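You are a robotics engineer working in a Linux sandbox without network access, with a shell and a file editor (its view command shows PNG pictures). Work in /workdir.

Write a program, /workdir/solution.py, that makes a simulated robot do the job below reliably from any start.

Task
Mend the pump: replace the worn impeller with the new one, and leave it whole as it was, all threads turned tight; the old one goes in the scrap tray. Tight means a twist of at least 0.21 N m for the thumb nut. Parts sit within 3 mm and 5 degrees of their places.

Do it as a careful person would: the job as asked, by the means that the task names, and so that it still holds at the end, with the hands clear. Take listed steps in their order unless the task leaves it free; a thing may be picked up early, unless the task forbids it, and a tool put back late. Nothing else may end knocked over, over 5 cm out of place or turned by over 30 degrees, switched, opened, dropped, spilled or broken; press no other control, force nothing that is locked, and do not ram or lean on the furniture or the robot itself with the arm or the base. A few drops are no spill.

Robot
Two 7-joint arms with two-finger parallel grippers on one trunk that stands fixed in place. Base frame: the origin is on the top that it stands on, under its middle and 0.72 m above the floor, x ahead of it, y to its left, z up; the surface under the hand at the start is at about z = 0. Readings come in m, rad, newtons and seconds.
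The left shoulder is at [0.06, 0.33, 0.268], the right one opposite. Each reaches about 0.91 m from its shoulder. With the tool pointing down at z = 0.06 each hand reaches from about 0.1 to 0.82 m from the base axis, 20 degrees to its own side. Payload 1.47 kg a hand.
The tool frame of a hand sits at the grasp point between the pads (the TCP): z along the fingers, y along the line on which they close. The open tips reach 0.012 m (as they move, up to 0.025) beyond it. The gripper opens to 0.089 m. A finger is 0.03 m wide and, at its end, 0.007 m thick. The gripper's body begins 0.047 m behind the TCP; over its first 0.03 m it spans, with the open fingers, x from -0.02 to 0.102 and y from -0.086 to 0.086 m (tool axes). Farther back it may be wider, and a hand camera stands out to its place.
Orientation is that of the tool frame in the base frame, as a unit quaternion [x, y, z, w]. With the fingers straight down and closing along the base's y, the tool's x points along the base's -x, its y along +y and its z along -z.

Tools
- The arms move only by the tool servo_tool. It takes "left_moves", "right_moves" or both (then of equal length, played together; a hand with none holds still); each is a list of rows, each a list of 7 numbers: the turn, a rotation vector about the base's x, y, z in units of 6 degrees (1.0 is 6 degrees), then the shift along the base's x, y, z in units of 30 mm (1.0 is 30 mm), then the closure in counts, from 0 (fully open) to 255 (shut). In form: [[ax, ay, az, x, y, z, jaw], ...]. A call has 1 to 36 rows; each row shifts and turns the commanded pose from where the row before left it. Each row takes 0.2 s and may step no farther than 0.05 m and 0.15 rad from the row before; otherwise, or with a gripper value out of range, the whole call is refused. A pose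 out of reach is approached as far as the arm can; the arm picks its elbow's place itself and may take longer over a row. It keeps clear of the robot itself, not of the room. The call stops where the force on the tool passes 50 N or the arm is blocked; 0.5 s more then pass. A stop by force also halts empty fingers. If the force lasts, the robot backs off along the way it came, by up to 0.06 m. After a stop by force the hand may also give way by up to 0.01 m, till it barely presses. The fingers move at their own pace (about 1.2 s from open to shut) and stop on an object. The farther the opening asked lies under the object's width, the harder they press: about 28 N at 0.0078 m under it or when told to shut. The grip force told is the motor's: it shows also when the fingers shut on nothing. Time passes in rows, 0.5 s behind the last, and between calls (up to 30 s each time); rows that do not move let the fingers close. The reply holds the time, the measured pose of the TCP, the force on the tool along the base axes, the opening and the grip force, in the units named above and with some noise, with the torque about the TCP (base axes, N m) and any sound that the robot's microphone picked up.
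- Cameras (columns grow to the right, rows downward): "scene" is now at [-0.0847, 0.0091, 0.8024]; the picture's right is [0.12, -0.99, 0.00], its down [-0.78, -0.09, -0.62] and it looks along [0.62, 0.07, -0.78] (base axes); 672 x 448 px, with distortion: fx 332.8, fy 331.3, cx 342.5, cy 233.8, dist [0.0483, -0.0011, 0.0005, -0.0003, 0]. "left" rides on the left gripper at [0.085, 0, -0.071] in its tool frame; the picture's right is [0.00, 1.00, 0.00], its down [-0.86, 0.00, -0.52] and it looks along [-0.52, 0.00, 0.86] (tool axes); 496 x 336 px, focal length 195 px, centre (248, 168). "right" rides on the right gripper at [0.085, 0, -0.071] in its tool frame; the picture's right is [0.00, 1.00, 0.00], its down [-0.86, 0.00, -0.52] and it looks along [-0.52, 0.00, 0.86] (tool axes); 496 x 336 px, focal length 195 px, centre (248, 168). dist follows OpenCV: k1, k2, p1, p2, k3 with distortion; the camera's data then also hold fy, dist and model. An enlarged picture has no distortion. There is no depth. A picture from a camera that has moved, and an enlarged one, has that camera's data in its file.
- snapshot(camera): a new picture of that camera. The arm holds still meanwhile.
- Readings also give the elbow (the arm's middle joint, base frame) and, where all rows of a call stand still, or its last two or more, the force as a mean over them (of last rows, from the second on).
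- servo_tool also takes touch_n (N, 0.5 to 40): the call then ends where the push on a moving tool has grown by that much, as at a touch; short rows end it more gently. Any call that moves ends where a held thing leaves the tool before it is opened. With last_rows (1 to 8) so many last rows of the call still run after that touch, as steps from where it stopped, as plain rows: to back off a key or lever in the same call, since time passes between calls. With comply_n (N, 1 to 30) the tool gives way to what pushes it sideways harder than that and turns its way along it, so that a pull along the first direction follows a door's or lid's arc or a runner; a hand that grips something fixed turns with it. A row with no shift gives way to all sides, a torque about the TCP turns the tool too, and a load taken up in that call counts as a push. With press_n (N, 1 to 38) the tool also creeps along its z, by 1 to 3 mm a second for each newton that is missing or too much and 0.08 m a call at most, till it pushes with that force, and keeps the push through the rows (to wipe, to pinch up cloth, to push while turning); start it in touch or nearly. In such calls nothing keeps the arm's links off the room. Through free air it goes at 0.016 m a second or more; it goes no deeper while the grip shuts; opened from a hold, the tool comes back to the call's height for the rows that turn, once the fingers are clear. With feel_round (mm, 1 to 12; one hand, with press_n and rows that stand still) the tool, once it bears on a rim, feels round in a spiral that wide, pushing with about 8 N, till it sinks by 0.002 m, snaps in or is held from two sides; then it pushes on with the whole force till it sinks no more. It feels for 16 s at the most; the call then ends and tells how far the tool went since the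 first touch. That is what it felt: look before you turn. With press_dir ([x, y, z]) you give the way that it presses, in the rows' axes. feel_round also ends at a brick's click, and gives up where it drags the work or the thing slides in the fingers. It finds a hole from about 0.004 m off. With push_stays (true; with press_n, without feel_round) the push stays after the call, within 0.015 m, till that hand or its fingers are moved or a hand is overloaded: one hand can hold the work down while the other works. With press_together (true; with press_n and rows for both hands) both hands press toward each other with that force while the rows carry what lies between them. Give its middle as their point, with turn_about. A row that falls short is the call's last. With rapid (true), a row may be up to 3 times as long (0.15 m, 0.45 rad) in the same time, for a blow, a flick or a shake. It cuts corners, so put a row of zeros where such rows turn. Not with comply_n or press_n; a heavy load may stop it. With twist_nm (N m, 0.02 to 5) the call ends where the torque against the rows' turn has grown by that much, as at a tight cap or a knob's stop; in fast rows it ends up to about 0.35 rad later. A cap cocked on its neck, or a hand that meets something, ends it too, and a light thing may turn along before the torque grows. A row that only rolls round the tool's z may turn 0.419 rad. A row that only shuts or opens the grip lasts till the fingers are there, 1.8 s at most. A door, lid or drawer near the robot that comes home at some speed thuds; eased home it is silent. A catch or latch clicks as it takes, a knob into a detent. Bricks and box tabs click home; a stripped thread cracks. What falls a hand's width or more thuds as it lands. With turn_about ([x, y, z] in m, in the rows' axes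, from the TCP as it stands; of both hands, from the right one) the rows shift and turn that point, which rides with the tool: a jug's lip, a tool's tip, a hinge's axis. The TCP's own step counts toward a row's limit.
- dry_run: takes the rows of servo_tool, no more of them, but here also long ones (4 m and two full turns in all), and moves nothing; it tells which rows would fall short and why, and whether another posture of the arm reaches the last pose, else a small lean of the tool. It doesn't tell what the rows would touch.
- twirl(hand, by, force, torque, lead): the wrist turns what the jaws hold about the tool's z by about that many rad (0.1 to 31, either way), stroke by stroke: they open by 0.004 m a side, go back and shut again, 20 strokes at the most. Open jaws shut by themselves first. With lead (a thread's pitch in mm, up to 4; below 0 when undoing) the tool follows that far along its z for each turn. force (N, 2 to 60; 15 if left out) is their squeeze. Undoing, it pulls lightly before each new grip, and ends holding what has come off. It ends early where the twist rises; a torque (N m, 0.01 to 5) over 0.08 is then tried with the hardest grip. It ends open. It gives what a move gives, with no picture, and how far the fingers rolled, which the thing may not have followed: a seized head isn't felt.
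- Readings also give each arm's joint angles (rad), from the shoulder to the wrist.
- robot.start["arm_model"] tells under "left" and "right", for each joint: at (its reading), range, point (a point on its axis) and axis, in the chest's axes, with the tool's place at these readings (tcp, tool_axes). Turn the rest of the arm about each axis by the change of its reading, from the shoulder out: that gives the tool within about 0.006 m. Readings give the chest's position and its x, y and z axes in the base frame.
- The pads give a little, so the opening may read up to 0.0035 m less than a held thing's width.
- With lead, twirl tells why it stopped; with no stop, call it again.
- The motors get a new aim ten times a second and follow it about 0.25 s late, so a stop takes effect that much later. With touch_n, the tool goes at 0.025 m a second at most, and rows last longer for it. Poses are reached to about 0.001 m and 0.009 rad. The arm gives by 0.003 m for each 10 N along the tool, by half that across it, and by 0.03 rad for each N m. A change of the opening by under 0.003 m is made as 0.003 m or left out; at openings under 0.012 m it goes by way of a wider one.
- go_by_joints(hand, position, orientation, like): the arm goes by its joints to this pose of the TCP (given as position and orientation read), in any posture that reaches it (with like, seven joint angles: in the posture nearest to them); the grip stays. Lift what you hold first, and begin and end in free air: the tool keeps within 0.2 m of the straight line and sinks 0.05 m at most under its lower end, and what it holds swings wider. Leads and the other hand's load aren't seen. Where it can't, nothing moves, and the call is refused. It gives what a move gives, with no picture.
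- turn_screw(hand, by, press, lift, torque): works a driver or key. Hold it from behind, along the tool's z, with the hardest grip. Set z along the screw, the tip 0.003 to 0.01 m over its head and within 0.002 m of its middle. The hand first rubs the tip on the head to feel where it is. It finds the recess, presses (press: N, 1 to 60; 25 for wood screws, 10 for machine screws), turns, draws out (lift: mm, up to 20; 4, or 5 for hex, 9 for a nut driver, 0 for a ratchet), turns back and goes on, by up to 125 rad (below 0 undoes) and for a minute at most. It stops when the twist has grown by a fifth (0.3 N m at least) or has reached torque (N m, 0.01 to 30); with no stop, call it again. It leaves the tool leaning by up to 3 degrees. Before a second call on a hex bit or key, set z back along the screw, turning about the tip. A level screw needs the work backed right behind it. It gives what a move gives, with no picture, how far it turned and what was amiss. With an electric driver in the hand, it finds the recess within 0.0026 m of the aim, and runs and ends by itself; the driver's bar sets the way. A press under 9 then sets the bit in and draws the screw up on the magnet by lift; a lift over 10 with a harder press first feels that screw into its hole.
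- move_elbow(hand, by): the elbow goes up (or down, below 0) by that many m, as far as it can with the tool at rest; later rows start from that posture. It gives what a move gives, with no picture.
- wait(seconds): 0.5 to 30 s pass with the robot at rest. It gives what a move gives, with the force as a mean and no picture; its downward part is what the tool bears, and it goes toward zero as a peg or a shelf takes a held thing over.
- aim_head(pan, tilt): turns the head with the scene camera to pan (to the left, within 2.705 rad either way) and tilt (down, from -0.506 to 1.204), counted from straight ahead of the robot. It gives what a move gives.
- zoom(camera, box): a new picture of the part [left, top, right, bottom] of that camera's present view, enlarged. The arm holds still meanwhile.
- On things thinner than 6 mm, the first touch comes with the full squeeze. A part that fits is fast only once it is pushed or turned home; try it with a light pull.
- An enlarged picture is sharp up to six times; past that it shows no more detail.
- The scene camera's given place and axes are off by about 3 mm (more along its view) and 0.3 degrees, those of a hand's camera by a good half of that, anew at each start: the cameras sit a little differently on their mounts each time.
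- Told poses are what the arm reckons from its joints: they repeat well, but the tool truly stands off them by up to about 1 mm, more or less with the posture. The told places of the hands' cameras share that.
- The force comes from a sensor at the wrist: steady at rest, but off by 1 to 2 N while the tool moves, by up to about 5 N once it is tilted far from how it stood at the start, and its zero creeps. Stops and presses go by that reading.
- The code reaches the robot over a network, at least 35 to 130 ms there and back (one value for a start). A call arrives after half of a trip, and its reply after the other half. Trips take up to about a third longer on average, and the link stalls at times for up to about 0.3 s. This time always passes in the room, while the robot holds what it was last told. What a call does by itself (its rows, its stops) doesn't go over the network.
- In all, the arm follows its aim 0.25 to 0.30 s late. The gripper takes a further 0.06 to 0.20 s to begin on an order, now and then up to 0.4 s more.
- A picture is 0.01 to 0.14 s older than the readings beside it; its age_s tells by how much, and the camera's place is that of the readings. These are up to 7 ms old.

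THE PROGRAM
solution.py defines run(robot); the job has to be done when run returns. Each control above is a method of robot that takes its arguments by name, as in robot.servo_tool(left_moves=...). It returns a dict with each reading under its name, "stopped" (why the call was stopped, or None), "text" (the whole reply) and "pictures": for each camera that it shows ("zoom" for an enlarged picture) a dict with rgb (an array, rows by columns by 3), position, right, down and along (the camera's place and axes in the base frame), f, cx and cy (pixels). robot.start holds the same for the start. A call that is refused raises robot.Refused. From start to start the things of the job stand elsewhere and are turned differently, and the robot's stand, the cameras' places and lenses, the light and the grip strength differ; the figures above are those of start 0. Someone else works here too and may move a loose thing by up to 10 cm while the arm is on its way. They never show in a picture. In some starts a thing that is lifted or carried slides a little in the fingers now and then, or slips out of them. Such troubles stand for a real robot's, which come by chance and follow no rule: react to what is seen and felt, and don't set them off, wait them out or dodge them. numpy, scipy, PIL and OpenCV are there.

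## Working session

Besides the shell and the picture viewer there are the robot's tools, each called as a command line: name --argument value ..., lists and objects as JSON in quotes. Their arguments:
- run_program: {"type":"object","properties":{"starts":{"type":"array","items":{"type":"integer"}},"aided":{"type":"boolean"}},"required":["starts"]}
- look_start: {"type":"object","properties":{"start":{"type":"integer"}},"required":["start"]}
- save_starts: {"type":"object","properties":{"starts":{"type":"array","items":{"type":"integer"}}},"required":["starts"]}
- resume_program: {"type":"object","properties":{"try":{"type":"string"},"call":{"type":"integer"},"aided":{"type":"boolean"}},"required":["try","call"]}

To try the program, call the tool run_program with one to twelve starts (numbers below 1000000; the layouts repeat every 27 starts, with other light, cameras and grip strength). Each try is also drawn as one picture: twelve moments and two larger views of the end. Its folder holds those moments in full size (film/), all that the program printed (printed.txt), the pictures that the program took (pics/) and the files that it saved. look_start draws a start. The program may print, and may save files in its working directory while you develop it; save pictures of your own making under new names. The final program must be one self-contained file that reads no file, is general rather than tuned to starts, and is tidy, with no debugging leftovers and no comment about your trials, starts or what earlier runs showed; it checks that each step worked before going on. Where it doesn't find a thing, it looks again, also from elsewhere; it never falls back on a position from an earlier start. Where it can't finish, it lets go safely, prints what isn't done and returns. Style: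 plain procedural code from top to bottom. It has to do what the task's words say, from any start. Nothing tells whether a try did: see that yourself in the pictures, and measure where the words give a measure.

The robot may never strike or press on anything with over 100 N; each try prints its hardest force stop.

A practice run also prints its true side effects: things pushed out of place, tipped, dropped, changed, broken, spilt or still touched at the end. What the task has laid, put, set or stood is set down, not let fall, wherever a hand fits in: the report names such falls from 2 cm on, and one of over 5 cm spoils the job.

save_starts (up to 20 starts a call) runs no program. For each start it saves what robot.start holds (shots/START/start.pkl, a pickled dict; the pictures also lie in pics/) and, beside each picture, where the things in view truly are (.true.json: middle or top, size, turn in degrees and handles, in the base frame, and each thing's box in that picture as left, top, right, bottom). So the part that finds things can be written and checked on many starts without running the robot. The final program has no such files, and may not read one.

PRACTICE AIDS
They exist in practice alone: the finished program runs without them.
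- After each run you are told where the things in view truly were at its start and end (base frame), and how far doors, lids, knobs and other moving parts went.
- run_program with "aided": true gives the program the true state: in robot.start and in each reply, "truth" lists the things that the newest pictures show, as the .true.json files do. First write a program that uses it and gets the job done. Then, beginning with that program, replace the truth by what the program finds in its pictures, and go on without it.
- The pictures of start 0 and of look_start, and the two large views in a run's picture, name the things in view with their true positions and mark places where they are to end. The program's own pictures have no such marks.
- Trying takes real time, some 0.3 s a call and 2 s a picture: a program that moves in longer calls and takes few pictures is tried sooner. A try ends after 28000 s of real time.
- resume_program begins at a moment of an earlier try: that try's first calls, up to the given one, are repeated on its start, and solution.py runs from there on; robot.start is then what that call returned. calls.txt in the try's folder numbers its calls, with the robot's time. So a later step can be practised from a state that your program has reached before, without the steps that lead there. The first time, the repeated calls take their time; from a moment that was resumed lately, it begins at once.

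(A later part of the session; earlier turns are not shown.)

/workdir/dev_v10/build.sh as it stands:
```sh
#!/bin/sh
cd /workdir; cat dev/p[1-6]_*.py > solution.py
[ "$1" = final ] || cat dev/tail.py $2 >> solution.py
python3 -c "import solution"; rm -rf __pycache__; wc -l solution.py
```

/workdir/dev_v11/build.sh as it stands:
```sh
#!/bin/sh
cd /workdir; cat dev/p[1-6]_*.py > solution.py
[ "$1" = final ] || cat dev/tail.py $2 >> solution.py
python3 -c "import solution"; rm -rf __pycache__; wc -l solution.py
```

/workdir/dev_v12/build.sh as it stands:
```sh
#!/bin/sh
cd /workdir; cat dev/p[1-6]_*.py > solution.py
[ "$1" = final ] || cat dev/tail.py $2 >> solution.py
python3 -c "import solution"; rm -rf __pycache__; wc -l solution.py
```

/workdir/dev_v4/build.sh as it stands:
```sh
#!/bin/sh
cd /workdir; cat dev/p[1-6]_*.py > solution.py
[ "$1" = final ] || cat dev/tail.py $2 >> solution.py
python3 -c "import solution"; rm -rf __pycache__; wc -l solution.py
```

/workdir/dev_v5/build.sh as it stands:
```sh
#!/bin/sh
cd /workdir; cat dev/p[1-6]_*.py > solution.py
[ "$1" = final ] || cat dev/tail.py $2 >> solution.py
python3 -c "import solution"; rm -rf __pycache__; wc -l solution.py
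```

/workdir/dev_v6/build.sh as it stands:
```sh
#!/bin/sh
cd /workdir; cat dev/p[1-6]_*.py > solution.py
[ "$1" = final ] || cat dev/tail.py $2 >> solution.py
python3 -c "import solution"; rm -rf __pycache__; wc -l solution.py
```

```bash
cd /workdir && cp dev_v11/p[1-6]_*.py dev/ && dev/build.sh final && md5sum solution.py dev_v11/solution_final_068.py && wc -l solution.py && sed -n 1,330p solution.py
```

```text
1740 solution.py
e5efe7dada95009ef2ea97a6b328bbe5  solution.py
e5efe7dada95009ef2ea97a6b328bbe5  dev_v11/solution_final_068.py
1740 solution.py
"""Mend the pump: swap the worn impeller for the new one and close the pump again.

The two thumb nuts and the cover are taken off and stood on the bench, the worn
impeller is laid in the scrap tray, the new one is set on the shaft, and cover
and nuts go back to where they were measured before they came off.

Lengths are in m, angles in rad. A part's place is the middle of its foot.
"""
import re
from contextlib import suppress
from itertools import chain, combinations, islice, product
from types import SimpleNamespace

import cv2
import numpy as np
from scipy import ndimage
from scipy.optimize import least_squares
from scipy.spatial.transform import Rotation as Rot

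UP = np.array([0.0, 0.0, 1.0])

# The robot.
SHOULDER = {"left": np.array([0.06, 0.33, 0.268]), "right": np.array([0.06, -0.33, 0.268])}
POLE = np.array([-0.01, 0.0, 0.0])      # the foot of the head's mast
SIDE = {"left": 1.0, "right": -1.0}
FULL_OPENING = 0.089
TIP = 0.025                  # fingertips beyond the TCP at a narrow opening
HALF_FINGER = 0.015          # half of a finger's width
SPIN_LIMIT = 2.85            # the last joint is kept within this
SPIN_MIDDLE = -0.3           # the left camera's turn from outward in the middle of that range
PARK_AZIMUTH = 2.0           # an idle arm points this far to its own side
TUCK_AZIMUTH = 2.4           # or this far, if the pump is close to its shoulder
UPRIGHT_REACH = 0.45         # with the hand this far from the shoulder, the upper arm can stand upright
CRUISE = 0.44                # TCP height for swinging an arm in or out
LOOKOUT = 0.35               # TCP height for searching the bench
HOVER = 0.07                 # how far over its grasp a hand looks at a part
HEADINGS = np.arange(24) * np.pi / 12
HAND_CAMERA = SimpleNamespace(at=np.array([0.085, 0.0, -0.071]), f=194.6, size=(496, 336),
                              axes=np.array([[0, 1, 0], [-0.8545, 0, -0.5195], [-0.5195, 0, 0.8545]]))
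# Balls (x, y, z, radius in the tool frame) for fingers, their way in, knuckles, camera, palm and wrist.
HAND_SHAPE = np.array([[0, 0.027, 0.011, 0.014], [0, -0.027, 0.011, 0.014], [0, 0.015, 0.011, 0.008],
                       [0, -0.015, 0.011, 0.008], [0, 0.05, -0.035, 0.025], [0, -0.05, -0.035, 0.025],
                       [0.08, 0.025, -0.075, 0.028], [0.08, -0.025, -0.075, 0.028],
                       [0, 0, -0.09, 0.043], [0, 0, -0.17, 0.05], [0, 0, -0.247, 0.055]])

# The pump.
STUD_OFFSET = 0.068          # from the shaft to each stud
STUD_TOP = 0.095
SPOUT_TOP = 0.108
OUTLET = np.array([[0.029, 0.056, 0.0], [0.029, 0.076, 0.0]])    # points under the outlet pipe, in the pump's frame
COLLAR = 0.005               # the height of the collar under a nut's knurl
PITCH = 0.001
TIGHT_TWISTS = (0.32, 0.32, 0.3, 0.28, 0.26, 0.25)    # N m asked for in turn; 0.21 is the least that will do
PUSHES = (6, 12, 18, 36)     # N, tried in turn on a part that binds on its pin
PROBES = np.array([(0, 0), (-2, 0), (2, 0), (1, 1.8), (-1, -1.8), (-1, 1.8), (1, -1.8), (-4, 0), (4, 0)]) / 1000
TRAY_WIDTH, TRAY_RIM, TRAY_FLOOR = 0.15, 0.035, 0.004

# The loose parts. width: between the pads; tips, waist: height over the foot of the fingertips
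# and of the point that they pinch; leans: tool leans to take the part with;
# mouth, rest, seat: height of the foot as it meets its pin, when pushed on, and when home;
# tint: weights of L, a and b in finding edges;
# rings: its circular edges as (x of the middle, z, radius, what of it shows);
# edge: the pinch for turning it over, with its point and its distance from the far edge (arm).
NUT = SimpleNamespace(
    radius=0.014, height=0.018, width=0.028, arm=0.0, tips=0.002, waist=0.0115, leans=(0.0, 0.26, 0.52),
    mouth=STUD_TOP, rest=0.086, seat=0.080, tint=(0.25, 1.0, 0.3),
    rings=[(0, COLLAR, 0.0137, "near"), (0, 0.018, 0.0137, "far"), (0, 0.018, 0.0036, "all"),
           (0, 0.0, 0.009, "collar"), (0, 0.0, 0.0036, "all")])
IMPELLER = SimpleNamespace(
    radius=0.036, height=0.040, width=0.022, arm=0.0, tips=0.0235, waist=0.035, leans=(0.0, 0.26, 0.52, 0.75, -0.3),
    mouth=0.080, rest=0.052, seat=0.052, tint=(1.0, 1.0, 1.0),
    rings=[(0, 0.0015, 0.036, "near"), (0, 0.0025, 0.036, "far"), (0, 0.04, 0.0093, "all"), (0, 0, 0.0045, "all")],
    edge=SimpleNamespace(point=np.array([0, 0, 0.002]), width=0.072, arm=0.036, least_lean=-0.6))
# The cover: without its ears, whole, and with the nuts on it.
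PLATE = SimpleNamespace(
    tint=(1.0, 0.5, 0.5), rings=[(0, 0.008, 0.053, "flanks"), (0, 0.036, 0.019, "all"), (0, 0.036, 0.0141, "all"),
                                 (0, 0.0, 0.053, "flanks"), (0, 0.0, 0.0141, "all")])
COVER = SimpleNamespace(
    radius=0.081, height=0.036, width=0.038, arm=0.0, tips=0.014, waist=0.028, leans=(0.0, 0.26, 0.52),
    mouth=STUD_TOP, rest=0.072, seat=0.072, tint=PLATE.tint,
    rings=PLATE.rings + [(x, z, radius, shows) for x in (STUD_OFFSET, -STUD_OFFSET) for z in (0.0, 0.008)
                         for radius, shows in ((0.0034, "all"), (0.013, "outer"))],
    edge=SimpleNamespace(point=np.array([0.070, 0, 0.004]), width=0.026, arm=0.151, least_lean=-1.3))
PUMP = SimpleNamespace(
    tint=PLATE.tint,
    rings=PLATE.rings + [(x, 0.026, radius, shows) for x in (STUD_OFFSET, -STUD_OFFSET)
                         for radius, shows in ((0.0137, "far"), (0.0036, "all"))])
LEANS = (-0.5, -0.26, 0.0, 0.26, 0.52, 0.75, 1.07)    # tool leans for taking a part that has fallen
SHUT = SimpleNamespace(width=-0.012, arm=0.0)         # the pinch of fingers that are shut all the way down
DRAG = np.linspace(0.0, 0.06, 5)                      # the way that a hemmed-in nut is drawn
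ON_EDGE = 1.22               # the tilt at which an overturned part is set on its edge
EDGE_DEPTH = 0.008           # how far the fingertips reach past the point of an edge pinch

# The map of the bench.
CELL = 0.005
GRID = np.stack(np.meshgrid(np.arange(-0.2, 1.05, CELL), np.arange(-0.85, 0.85, CELL), [0.0],
                            indexing="ij"), -1)[:, :, 0]


class Setback(Exception):
    """A step did not work out and can be tried again."""


def wrap(angle):
    return (angle + np.pi) % (2 * np.pi) - np.pi


def level(angle):
    """The horizontal unit vector at this azimuth."""
    return np.array([np.cos(angle), np.sin(angle), 0.0])


def bearing(vector):
    return np.arctan2(vector[1], vector[0])


def apart(a, b=(0.0, 0.0)):
    """Horizontal distance."""
    return np.linalg.norm(np.asarray(a)[..., :2] - np.asarray(b)[..., :2], axis=-1)


def off_line(points, a, b):
    """Horizontal distance from the stretch between a and b."""
    share = ((points - a) * (b - a))[..., :2].sum(-1) / (apart(a, b) ** 2 + 1e-9)
    return apart(points, a + share.clip(0, 1)[..., None] * (b - a))


def upright(yaw):
    return Rot.from_euler("z", yaw)


def yaw_of(turn):
    return bearing(turn.apply([1, 0, 0]))


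def tilt_of(turn):
    return np.arccos(np.clip(turn.apply(UP)[2], -1, 1))


# ---------------------------------------------------------------- moving the arms

def call(job, control, **arguments):
    """Use a control of the robot and keep its readings."""
    try:
        reply = getattr(job.robot, control)(**arguments)
    except job.robot.Refused as refusal:
        raise Setback(f"{control} was refused: {refusal}")
    job.now.update(reply)
    return reply


def tool_pose(job, hand):
    return np.array(job.now[hand + "_position"]), Rot.from_quat(job.now[hand + "_orientation"])


def attitude(heading, lean=0.0):
    """Fingers down, the camera on the side `heading`, the fingers leaning toward that side."""
    return Rot.from_euler("ZYX", [heading, -lean, np.pi])


def heading_and_lean(turn):
    across, along = turn.apply([[0, 1, 0], [0, 0, 1]])
    heading = bearing(across) + np.pi / 2
    return heading, np.arctan2(along @ level(heading), -along[2])


def tip_reach(opening):
    """How far the fingertips reach beyond the TCP."""
    return TIP - 0.013 * max((opening - 0.03) / (FULL_OPENING - 0.03), 0.0) ** 2


def raised(pose, by):
    return pose[0] + by * UP, pose[1]


def spin_joint(job, hand):
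    """The last joint's angle, counted anticlockwise as seen from above."""
    return SIDE[hand] * job.now[hand + "_joint angles"][6]


def stance_of(hand, pose, spin_near=0.0):
    """A pose about the shoulder: azimuth, radius, height, the camera's spin from outward, lean."""
    offset = pose[0] - SHOULDER[hand]
    heading, lean = heading_and_lean(pose[1])
    spin = spin_near + wrap(heading - bearing(offset) - spin_near)
    return np.array([bearing(offset), np.hypot(*offset[:2]), pose[0][2], spin, lean])


def present_stance(job, hand):
    return stance_of(hand, tool_pose(job, hand), spin_joint(job, hand))


def pose_of(hand, stance):
    azimuth, radius, height, spin, lean = stance
    position = SHOULDER[hand] + radius * level(azimuth)
    position[2] = height
    return position, attitude(azimuth + spin, lean)


def sweep(hand, stances):
    """Poses that lead through these stances on arcs about the shoulder."""
    poses = []
    for a, b in zip(stances, stances[1:]):
        change = b - a
        count = int(np.ceil(max(abs(change[0]) / 0.4, abs(change[0] + change[3]) / 0.8, 1e-6)))
        poses += [pose_of(hand, a + change * k / count) for k in range(1, count + 1)]
    return poses


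def route(hand, start, goal, height):
    """Up, across at `height` or more, and down to the pose `goal`."""
    end = stance_of(hand, goal, SIDE[hand] * SPIN_MIDDLE)
    over_start, over_end = start.copy(), end.copy()
    over_start[2], over_end[2] = max(start[2], height), max(end[2], height)
    stances = [start, over_start, over_end, end]
    if start[2] > CRUISE - 0.03:
        stances.insert(2, np.array([end[0], min(max(end[1], 0.3), 0.42), CRUISE - 0.04, end[3], end[4]]))
    return sweep(hand, stances)


def rows_through(job, hand, poses, step=np.inf, turn_step=np.inf):
    rows, (position, turn) = [], tool_pose(job, hand)
    for next_position, next_turn in poses:
        shift, twist = next_position - position, (next_turn * turn.inv()).as_rotvec()
        count = int(np.ceil(max(np.linalg.norm(shift) / step, np.linalg.norm(twist) / turn_step, 1e-6)))
        rows += [[*(twist / count / np.radians(6)), *(shift / count / 0.03), job.jaw[hand]]] * count
        position, turn = next_position, next_turn
    return rows


def roll_rows(job, hand, angle):
    """Rows that turn the upright tool on the spot, anticlockwise as seen from above."""
    count = int(np.ceil(abs(angle) / 0.41 + 1e-6))
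    axis = -tool_pose(job, hand)[1].apply(UP)
    return [[*(axis * angle / count / np.radians(6)), 0, 0, 0, job.jaw[hand]]] * count


def jaw_rows(job, hand, opening):
    job.jaw[hand] = 255 * min(max(1 - opening / FULL_OPENING, 0.0), 1.0)
    return [[0, 0, 0, 0, 0, 0, job.jaw[hand]]]


def first_short_row(job, hand, rows):
    """The index of the first row that the arm could not follow, or None."""
    reply = call(job, "dry_run", **{hand + "_moves": np.array(rows, float).tolist()})
    short = re.search(r"would fall short: rows? (\d+)", reply["text"])
    return int(short.group(1)) - 1 if short else None


def can_follow(job, hand, poses):
    rows = rows_through(job, hand, poses)
    return len(rows) <= 36 and first_short_row(job, hand, rows) is None


def holds(job, hand, part):
    width = job.now[hand + "_gripper_width"]
    return -0.004 < width - part.pinch.width < 0.0015 and job.now[hand + "_grip_force"] > 5


def snagged(job, hand, trouble):
    """The setback for a hand that met trouble; its pose is noted, so that the next try goes another way."""
    position, turn = tool_pose(job, hand)
    job.snags.append((position, heading_and_lean(turn)[0]))
    return Setback(trouble)


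def play(job, hand, rows, **guards):
    """Run rows. Tells whether a guard ended them; any other stop is a setback."""
    for first in range(0, len(rows), 36):
        batch = np.array(rows[first:first + 36], float).tolist()
        reply = call(job, "servo_tool", **{hand + "_moves": batch}, **guards)
        if job.held and not holds(job, hand, job.held):
            part, job.held = job.held, None
            part.at, part.lost, part.seated, part.hemmed = tool_pose(job, hand)[0] * [1, 1, 0], True, False, False
            raise Setback(f"the {part.name} slipped out of the fingers")
        if guards and "asked" in (reply["stopped"] or ""):
            return True
        if reply["stopped"] or "out of reach" in reply["text"]:
            raise snagged(job, hand, reply["stopped"] or f"the {hand} hand fell short")
    return False


def follow(job, hand, poses, step=0.04):
    """Move through free air and make sure that the hand arrives."""
    play(job, hand, rows_through(job, hand, poses, step, 0.14))
    position, turn = tool_pose(job, hand)
    if np.linalg.norm(position - poses[-1][0]) > 0.006 or (turn * poses[-1][1].inv()).magnitude() > 0.06:
        raise snagged(job, hand, f"the {hand} hand fell short")


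def settle(job, hand, pose):
    """Come to a pose nearby as closely as the arm can."""
    for _ in range(3):
        follow(job, hand, [pose], 0.015)
        if apart(tool_pose(job, hand)[0], pose[0]) < 0.0005:
            break


def feel(job, hand, pose, force, step=0.004):
    """Move slowly toward a pose. Tells whether a push of `force` N came first."""
    return play(job, hand, rows_through(job, hand, [pose], step, 0.05), touch_n=force)


def climb(job, hand, height):
    """Go up to this height, out from under a shoulder if need be. Tells whether the way was free."""
    position, turn = tool_pose(job, hand)
    away = level(bearing(position - min(SHOULDER.values(), key=lambda shoulder: apart(shoulder, position))))
    for angle, aside in product((0.0, 0.8, -0.8, 1.6, -1.6), (0.0, 0.03, 0.06)):
        turned = upright(angle) * turn
        poses = [(position, turned), (position + aside * away + max(height - position[2], 0.002) * UP, turned)]
        if can_follow(job, hand, poses):
            return not play(job, hand, rows_through(job, hand, poses, 0.004, 0.05), touch_n=15)
    return False


def rise(job, hand, height):
    """Go up to this height; a hand that is caught under something draws back first. Tells whether it got there."""
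    if climb(job, hand, height):
        return True
    position, turn = tool_pose(job, hand)
    outward = level(bearing(position - job.pump.at)) if job.pump else np.zeros(3)
    feel(job, hand, (position + 0.05 * level(bearing(0.3 * outward - turn.apply(UP))) - 0.003 * UP, turn), 15)
    return climb(job, hand, height)


def arm_twist(job, hand):
    """How far the upper arm is turned about its length; at 0 the whole arm lies in one upright plane."""
    return abs(job.now[hand + "_joint angles"][2])
```

```bash
cd /workdir && sed -n 330,760p solution.py
```

```text
def is_wound(job, hand):
    """Whether the upper arm or the forearm has wound half way round."""
    return max(arm_twist(job, hand), abs(job.now[hand + "_joint angles"][4])) > np.pi / 2


def raise_elbow(job, hand):
    """The elbow lags behind in a sweep; left alone, it would drift down and out toward the furniture."""
    if arm_twist(job, hand) > 0.3:
        call(job, "move_elbow", hand=hand, by=0.2)


def go_untwisted(job, hand, stance):
    """Go by the joints to this stance, with the whole arm as nearly in one upright plane as it will go."""
    position, turn = pose_of(hand, stance)
    call(job, "go_by_joints", hand=hand, position=position.tolist(), orientation=turn.as_quat().tolist(),
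         like=[-SIDE[hand] * stance[0], -0.2, 0.0, 1.5, 0.0, 1.8, SIDE[hand] * stance[3]])


def align(job, hand):
    """Take the twist out of the arm, if it finds a way; the hand stays where it is."""
    stance = present_stance(job, hand)
    with suppress(Setback):
        for _ in range(4):
            if is_wound(job, hand) or arm_twist(job, hand) > 0.15:
                go_untwisted(job, hand, stance)


def go_high(job, hand, radius):
    """Raise the empty hand to the cruising height, about this far from its shoulder."""
    start = present_stance(job, hand)
    lifted = np.maximum(start, [-np.inf, 0, travel_height(job), -np.inf, -np.inf])
    for swing, reach in ((0.0, radius), (0.0, 0.38), (0.3, 0.42), (0.6, 0.42), (0.0, 0.6), (-0.3, 0.42)):
        poses = sweep(hand, [start, lifted, np.array([start[0] + SIDE[hand] * swing, reach, CRUISE, start[3], 0.0])])
        if can_follow(job, hand, poses):
            return follow(job, hand, poses, 0.048)
    climb(job, hand, LOOKOUT)
    go_untwisted(job, hand, [start[0], radius, CRUISE, 0.0, 0.0])


def unwind(job, hand):
    """Raise the elbow. An arm that has wound half way round is stood upright and turned back."""
    raise_elbow(job, hand)
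    if is_wound(job, hand):
        go_high(job, hand, UPRIGHT_REACH)
        raise_elbow(job, hand)
        align(job, hand)


def park(job, hand):
    """Raise an arm and swing it out to its own side; next to the pump, its shoulder is turned out of the way too."""
    go_high(job, hand, np.clip(present_stance(job, hand)[1], 0.3, 0.5))
    unwind(job, hand)
    crowding = job.pump is not None and apart(job.pump.at, SHOULDER[hand]) < 0.3
    home = np.array([SIDE[hand] * (TUCK_AZIMUTH if crowding else PARK_AZIMUTH), 0.35, CRUISE + 0.02, 0.0, 0.0])
    follow(job, hand, sweep(hand, [present_stance(job, hand), home]), 0.048)
    if crowding:
        align(job, hand)
    job.hand = None


def take_hand(job, hand):
    """One arm works at a time, with its elbow up, and by its own measure of the pump; the other keeps clear."""
    if job.hand not in (None, hand):
        park(job, job.hand)
    job.hand = hand
    unwind(job, hand)
    if hand in job.pump_seen:
        place_pump(job, job.pump_seen[hand])


def travel_height(job, part=None):
    """TCP height at which the fingers, and a part in them, pass over the pump."""
    top = SPOUT_TOP if job.cover.seated else STUD_TOP + 0.004
    return top + 0.015 + TIP + (max(part.kind.tips, part.pinch.arm) + 0.004 if part else 0.0)


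def travel(job, hand, goal):
    poses = route(hand, present_stance(job, hand), goal, travel_height(job, job.held))
    follow(job, hand, poses, 0.02 if job.held else 0.045)
    raise_elbow(job, hand)


# ---------------------------------------------------------------- pictures

def view_of(picture):
    """A picture in Lab colours, with its camera."""
    rgb = np.asarray(picture["rgb"])
    return SimpleNamespace(
        at=np.array(picture["position"], float),
        axes=np.array([picture["right"], picture["down"], picture["along"]], float),
        size=rgb.shape[1::-1], f=np.array([picture["f"], picture.get("fy", picture["f"])]),
        centre=np.array([picture["cx"], picture["cy"]]), dist=np.array(picture.get("dist", np.zeros(5)), float),
        lab=cv2.cvtColor(rgb.astype(np.float32) / 255, cv2.COLOR_RGB2Lab), hidden=lambda points: points[:, 2] > 9)


def remounted(view, mount):
    """The view with its camera shifted along and turned about its own axes."""
    corrected = {"at": view.at + mount[:3] @ view.axes, "axes": Rot.from_rotvec(mount[3:]).as_matrix().T @ view.axes}
    return SimpleNamespace(**{**vars(view), **corrected})


def project(view, points):
    local = (points - view.at) @ view.axes.T
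    flat = local[..., :2] / np.maximum(local[..., 2:], 1e-3)
    square = np.minimum((flat ** 2).sum(-1, keepdims=True), 4.0)
    return view.centre + view.f * flat * (1 + view.dist[0] * square + view.dist[1] * square ** 2)


def back_project(view, pixel, height):
    """Where the ray through a pixel meets the level plane at `height`."""
    bent = flat = (np.asarray(pixel) - view.centre) / view.f
    for _ in range(5):
        flat = bent / (1 + view.dist[0] * (flat @ flat) + view.dist[1] * (flat @ flat) ** 2)
    ray = np.append(flat, 1.0) @ view.axes
    return view.at + ray * (height - view.at[2]) / min(ray[2], -1e-3)


def pixel_size(view, point):
    return max((point - view.at) @ view.axes[2], 0.02) / view.f[0]


def in_frame(view, pixels):
    return ((pixels >= 0) & (pixels <= np.array(view.size) - 1)).all(-1)


def sample(image, pixels):
    """Interpolated values of an image at a two-dimensional array of pixels."""
    pixels = np.clip(pixels, -1e4, 1e4).astype(np.float32)
    return cv2.remap(image, pixels[..., 0], pixels[..., 1], cv2.INTER_LINEAR, borderMode=cv2.BORDER_REPLICATE)


def behind_fingers(job, hand, eye):
    """A test for points that the hand hides from its own camera."""
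    position, turn = tool_pose(job, hand)
    gap = job.now[hand + "_gripper_width"] / 2

    def hidden(points):
        rays = points[:, None] + np.linspace(0.01, 0.8, 40)[:, None] * (eye - points)[:, None]
        x, y, z = np.moveaxis((rays - position) @ turn.as_matrix(), -1, 0)
        finger = (abs(x) < 0.017) & (z < TIP + 0.002) & (abs(y) > gap - 0.0015) \
            & (abs(y) < gap + 0.012 + 0.7 * (TIP - z))
        return (finger | ((z < -0.045) & (x < 0.04))).any(1)

    return hidden


def hand_view(job, hand, picture):
    view = remounted(view_of(picture), job.mount.get(hand, np.zeros(6)))
    view.hidden = behind_fingers(job, hand, view.at)
    return view


def snapshot(job, camera):
    picture = call(job, "snapshot", camera=camera)["pictures"][camera]
    return view_of(picture) if camera == "scene" else hand_view(job, camera, picture)


def close_up(job, hand, point, radius):
    """An enlarged view of what lies within `radius` of a point, once the arm has come to rest."""
    call(job, "wait", seconds=0.5)
    position, turn = tool_pose(job, hand)
    local = HAND_CAMERA.axes @ (turn.inv().apply(point - position) - HAND_CAMERA.at)
    size = np.array(HAND_CAMERA.size)
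    middle = size / 2 + HAND_CAMERA.f * local[:2] / local[2]
    half = np.minimum(size / size[1] * max(HAND_CAMERA.f * radius / local[2], 30), size / 2)
    middle = np.clip(middle, half, size - half)
    box = np.round(np.concatenate([middle - half, middle + half])).astype(int).tolist()
    return hand_view(job, hand, call(job, "zoom", camera=hand, box=box)["pictures"]["zoom"])


def is_red(lab):
    return (lab[..., 1] > 22) & (lab[..., 1] > 0.9 * lab[..., 2])


def is_yellow(lab):
    return (lab[..., 2] > 35) & (lab[..., 2] > 1.8 * lab[..., 1]) & (lab[..., 0] > 35)


def is_brown(lab):
    return (lab[..., 2] > 8) & (lab[..., 1] > 3) & (lab[..., 2] > 1.1 * lab[..., 1]) & (lab[..., 0] < 50) \
        & ~is_yellow(lab)


# ---------------------------------------------------------------- fitting a part's outline

def outline(kind, eye, count=48):
    """Points and tangents of the edges that show from `eye`, all in the part's own frame."""
    points, tangents, from_top = [], [], eye[2] > 0
    for x, z, radius, shows in kind.rings:
        angles = np.linspace(0, 2 * np.pi, count if radius > 0.005 else count // 2, endpoint=False)
        outward = np.stack([np.cos(angles), np.sin(angles), 0 * angles], 1)
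        ring = [x, 0, z] + radius * outward
        facing = np.full(len(ring), from_top == (z > 0))
        near = (((eye - ring) * outward).sum(1) > 0) == from_top
        past_knurl = apart(ring + (eye - ring) * COLLAR / (eye[2] + 1e-9)) > NUT.radius + 0.0007
        shown = {"all": facing, "near": near, "far": ~near, "collar": near & past_knurl,
                 "flanks": facing & (abs(outward[:, 1]) > 0.3),
                 "outer": facing & (outward[:, 0] * np.sign(x) > -0.4)}[shows]
        points.append(ring[shown])
        tangents.append(np.cross(UP, outward[shown]))
    return np.concatenate(points), np.concatenate(tangents)


def normals(view, points, tangents):
    """Pixels of edge points, and unit vectors across the edge there."""
    pixels = project(view, points)
    along = project(view, points + 1e-4 * tangents) - pixels
    along /= np.maximum(np.linalg.norm(along, axis=-1, keepdims=True), 1e-9)
    return pixels, along[..., ::-1] * [1, -1]


def edge_field(view, kind, blur):
    """Per pixel, the doubled angle of the colour gradient; its length is 1 on a clear edge."""
    image = cv2.GaussianBlur(view.lab * np.float32(kind.tint), (0, 0), blur)
    down, right = np.gradient(image, axis=(0, 1))
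    xx, yy, xy = (right * right).sum(-1), (down * down).sum(-1), (right * down).sum(-1)
    faint = 4 * np.median(xx + yy) + ((3.0 if kind is NUT else 0.5) / blur) ** 2
    return np.stack([xx - yy, 2 * xy], -1) / (xx + yy + faint)[..., None]


def outline_scores(view, field, kind, places, turn):
    """How well the picture's edges agree with the part at each of these places, up to 1."""
    points, tangents = outline(kind, turn.inv().apply(view.at - places.mean(0)), 32)
    points, tangents = turn.apply(points), turn.apply(tangents)
    if np.ptp(places, axis=0).max() < 0.04:
        shown = ~view.hidden(points + places.mean(0))
        points, tangents = (points[shown], tangents[shown]) if shown.sum() > 10 else (points, tangents)
    scores = []
    for first in range(0, len(places), 10000):
        pixels, across = normals(view, places[first:first + 10000, None] + points, tangents)
        doubled = np.stack([across[..., 0] ** 2 - across[..., 1] ** 2, 2 * across[..., 0] * across[..., 1]], -1)
        scores.append(((sample(field, pixels) * doubled).sum(-1) * in_frame(view, pixels)).mean(1))
    return np.concatenate(scores)


def best_match(view, kind, places, turns, step):
    """The score, place and turn of the best of these guesses, which lie `step` apart."""
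    field = edge_field(view, kind, max(1.0, 0.55 * step / pixel_size(view, places.mean(0))))
    scores = np.array([outline_scores(view, field, kind, places, turn) for turn in turns])
    k, i = np.unravel_index(scores.argmax(), scores.shape)
    return scores[k, i], places[i], turns[k]


def lattice(middle, span, step, axes=((1, 0, 0), (0, 1, 0))):
    offsets = np.arange(-span, span + step / 2, step)
    return middle + np.stack(np.meshgrid(offsets, offsets), -1).reshape(-1, 2) @ np.array(axes, float)


def find_edges(view, kind, at, turn, reach):
    """For each point of the outline, the edge that the picture has within `reach` of it."""
    metres = pixel_size(view, at)
    image = cv2.GaussianBlur(view.lab * np.float32(kind.tint), (0, 0), max(1.0, 0.00015 / metres))
    points, tangents = outline(kind, turn.inv().apply(view.at - at), 96)
    pixels, across = normals(view, at + turn.apply(points), turn.apply(tangents))
    shown = in_frame(view, pixels) & ~view.hidden(at + turn.apply(points))
    offsets = np.linspace(-1, 1, 41) * max(reach / metres, 2.0)
    probes = pixels[:, None] + offsets[:, None] * across[:, None]
    slope = np.linalg.norm(sample(image, probes + across[:, None]) - sample(image, probes - across[:, None]), axis=-1)
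    peak = (slope * np.exp(-0.5 * (offsets / offsets[-1]) ** 2)).argmax(1)
    strength = slope[np.arange(len(peak)), peak]
    crest = np.maximum(slope - 0.7 * strength[:, None], 0) * (abs(offsets - offsets[peak, None]) < 3.0) + 1e-9
    return SimpleNamespace(
        points=points, across=across, metres=metres, reach=reach, shown=shown,
        found=pixels + across * ((crest * offsets).sum(1) / crest.sum(1))[:, None],
        weight=strength ** 2 / (strength ** 2 + 1.5 ** 2) * (abs(peak - 20) < 20) * shown)


def misses(view, edges, at, turn):
    return ((project(view, at + turn.apply(edges.points)) - edges.found) * edges.across).sum(1) * edges.metres


def tempered(view, edges, at, turn):
    """The misses as residuals in which stray edges count for little."""
    scale = edges.reach / 3
    return edges.weight * np.arctan(misses(view, edges, at, turn) / scale) * scale / 0.001


def share_on_edges(view, edges, at, turn):
    hits = (abs(misses(view, edges, at, turn)) < max(0.0006, edges.metres)) & (edges.weight > 0.35)
    return hits.sum() / max(edges.shown.sum(), 30)


def fit_outline(views, kind, at, turn, freedom, mount_freedom=np.zeros(6)):
    """Draw the outline onto the edges in these views.

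    `freedom` tells how far the part may shift along and turn about the base's axes,
    `mount_freedom` the same for the camera and its own axes. The result has the part's place
    and turn, the camera's correction, and the share of the outline that lies on edges.
    """
    scale = np.concatenate([freedom, mount_freedom])
    free = np.flatnonzero(scale)

    def state(values):
        change = np.zeros(12)
        change[free] = values * scale[free]
        return at + change[:3], Rot.from_rotvec(change[3:6]) * turn, change[6:]

    def residuals(values):
        place, pose, mount = state(values)
        return np.concatenate([tempered(remounted(view, mount), found, place, pose)
                               for view, found in zip(views, edges)] + [values])

    values = np.zeros(len(free))
    for reach in (0.005, 0.004, 0.003) * mount_freedom.any().item() + (0.0022, 0.0015, 0.001, 0.0007):
        place, pose, mount = state(values)
        edges = [find_edges(remounted(view, mount), kind, place, pose, reach) for view in views]
        values = least_squares(residuals, values, max_nfev=12).x
    place, pose, mount = state(values)
    share = min(share_on_edges(remounted(view, mount), found, place, pose) for view, found in zip(views, edges))
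    return SimpleNamespace(at=place, turn=pose, mount=mount, share=share)


def fit_resting(view, kind, at, turn, span):
    """Find a part within `span` of `at`, at that height and turned about as given."""
    turnable = kind in (COVER, PUMP) or np.sin(tilt_of(turn)) > 0.5
    turns = [upright(yaw) * turn for yaw in np.radians(np.arange(-8, 9, 2) if turnable else np.zeros(1))]
    _, at, turn = best_match(view, kind, lattice(at, span, 0.0015), turns, 0.0015)
    return fit_outline([view], kind, at, turn, np.array([0.005, 0.005, 0, 0, 0, 0.05 * turnable]))


def fit_held(view, part, at, turn):
    """Find a part between the fingers, where it may have slid or turned; `turn` has its y across them."""
    eared = part.kind is COVER
    turns = [turn * upright(yaw) for yaw in np.radians(np.arange(-12, 13, 2) if eared else np.zeros(1))]
    forward, downward = turn.apply([[1, 0, 0], [0, 0, -1]])
    _, place, pose = best_match(view, part.kind, at + np.outer(np.arange(-10, 11) / 1000, forward), turns, 0.0015)
    fit = fit_outline([view], part.kind, place, pose, np.array([0.003, 0.003, 0, 0, 0, 0.05 * eared]))
    if abs((fit.at - at) @ forward) < 0.0012 and fit.share > 0.6:
        return fit
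    slides = lattice(at + (0.004 + 0.003 * eared) * downward, 0.008 + 0.003 * eared, 0.001, [forward, downward])
    _, place, pose = best_match(view, part.kind, slides, turns, 0.001)
    return fit_outline([view], part.kind, place, pose, np.array([0.003, 0.003, 0.003, 0, 0, 0.05 * eared]))


# ---------------------------------------------------------------- finding things

def likeliest(sights):
    return max(sights, key=lambda sight: sight[0], default=(0.0, None, None))


def patches(view, mask, height, sizes):
    """Places, at this height, of the patches of a mask that are of a size between these two."""
    _, _, stats, middles = cv2.connectedComponentsWithStats(mask.astype(np.uint8))
    places = [back_project(view, middle, height) for middle in middles[1:]]
    return [place for place, area in zip(places, stats[1:, cv2.CC_STAT_AREA])
            if sizes[0] < np.sqrt(area) * pixel_size(view, place) < sizes[1] and apart(place) < 1.1]


def spot_pump(views):
    """Score, place and yaw of the likeliest pair of red nuts with the cover between them."""
    sights = []
    for view in views:
        for a, b in combinations(patches(view, is_red(view.lab), NUT.seat + 0.012, (0.013, 0.04)), 2):
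            if abs(apart(a, b) - 2 * STUD_OFFSET) < 0.014:
                places = lattice((a + b) / 2 * [1, 1, 0] + COVER.seat * UP, 0.006, 0.002)
                score, at, _ = best_match(view, PUMP, places, [upright(bearing(a - b))], 0.002)
                sights.append((score, at, bearing(a - b)))
    return likeliest(sights)


def bare_bench(view, cells):
    """The pixels that show bare bench, and its colour; most of these map cells are taken to be bare."""
    smooth = cv2.GaussianBlur(view.lab, (0, 0), 1.2)
    points = GRID[cells][::7]
    pixels = project(view, points)
    x, y = pixels[in_frame(view, pixels) & ~view.hidden(points)].astype(int).T
    if len(x) < 20:
        return np.zeros(smooth.shape[:2], bool), np.median(smooth, (0, 1))
    colour = np.median(smooth[y, x], 0)
    slope = np.sqrt((np.array(np.gradient(smooth, axis=(0, 1))) ** 2).sum((0, -1)))
    alike = (np.linalg.norm(smooth[..., 1:] - colour[1:], axis=-1) < 6) & (abs(smooth[..., 0] / colour[0] - 0.95) < 0.3)
    regions, _ = ndimage.label(ndimage.binary_opening(alike & (slope < 1.1), iterations=2))
    votes = np.bincount(regions[y, x], minlength=regions.max() + 1)
    votes[0] = 0
    return (votes > 0.08 * len(x))[regions], colour


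def mapped(view, mask, height=0.0):
    """A mask of pixels, laid onto the map at this height."""
    pixels = project(view, GRID + height * UP)
    return (sample(mask.astype(np.float32), pixels) > 0.5) & in_frame(view, pixels)


def on_map(image, points):
    cells = np.round((points[..., :2] - GRID[0, 0, :2]) / CELL).astype(int)
    cells = np.clip(cells, 0, np.array(image.shape) - 1)
    return image[cells[..., 0], cells[..., 1]]


def spot_tray(job, views):
    """Score, place and yaw of the likeliest yellow square with bench round it."""
    evidence = np.zeros(GRID.shape[:2])
    for view in views:
        yellow, bare = is_yellow(view.lab), bare_bench(view, job.bare)[0]
        evidence += mapped(view, yellow, TRAY_FLOOR) & mapped(view, yellow, TRAY_RIM - 0.003)
        evidence -= 9 * (mapped(view, bare) | mapped(view, bare, TRAY_RIM))
    evidence = np.sign(evidence)
    offsets = lattice(np.zeros(3), 0.14, CELL).reshape(57, 57, 3).transpose(1, 0, 2)
    best = (0.0, None, None)
    for yaw in np.radians(np.arange(0, 90, 6)):
        size = abs(offsets @ upright(yaw).as_matrix()).max(-1) - TRAY_WIDTH / 2
        inside, around = size < -0.002, (size > 0) & (size < 0.02)
        scores = cv2.filter2D(evidence, -1, inside / inside.sum() - 0.4 * around / around.sum())
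        scores[apart(GRID, job.pump.at) > 0.5] = 0
        cell = np.unravel_index(scores.argmax(), scores.shape)
        if scores[cell] > best[0]:
            best = (scores[cell], GRID[cell].copy(), yaw)
    return best


def coloured_like(view, part, bench, shaded=False):
    """The pixels that could belong to this part; white in the shade looks grey."""
    if part.colour == "red":
        return is_red(view.lab)
    if part.colour == "brown":
        return is_brown(view.lab)
    neutral = np.linalg.norm(view.lab[..., 1:] - bench[1:], axis=-1) < 18
    return neutral & (view.lab[..., 0] > bench[0] * (1.1 if part.colour == "white" and not shaded else 0.7))


def share_of(view, mask, points):
    """For each row of points, the share of them that the mask covers."""
    chunks = np.array_split(project(view, points), 1 + len(points) // 10000)
    return np.concatenate([sample(mask.astype(np.float32), chunk).mean(1) for chunk in chunks])


def spot_part(job, views, part, around, span):
    """Score, place and yaw of the likeliest sight of a part that stands on the bench."""
    kind, sights = part.kind, []
    free = lattice(around * [1, 1, 0], span, 0.003)
```

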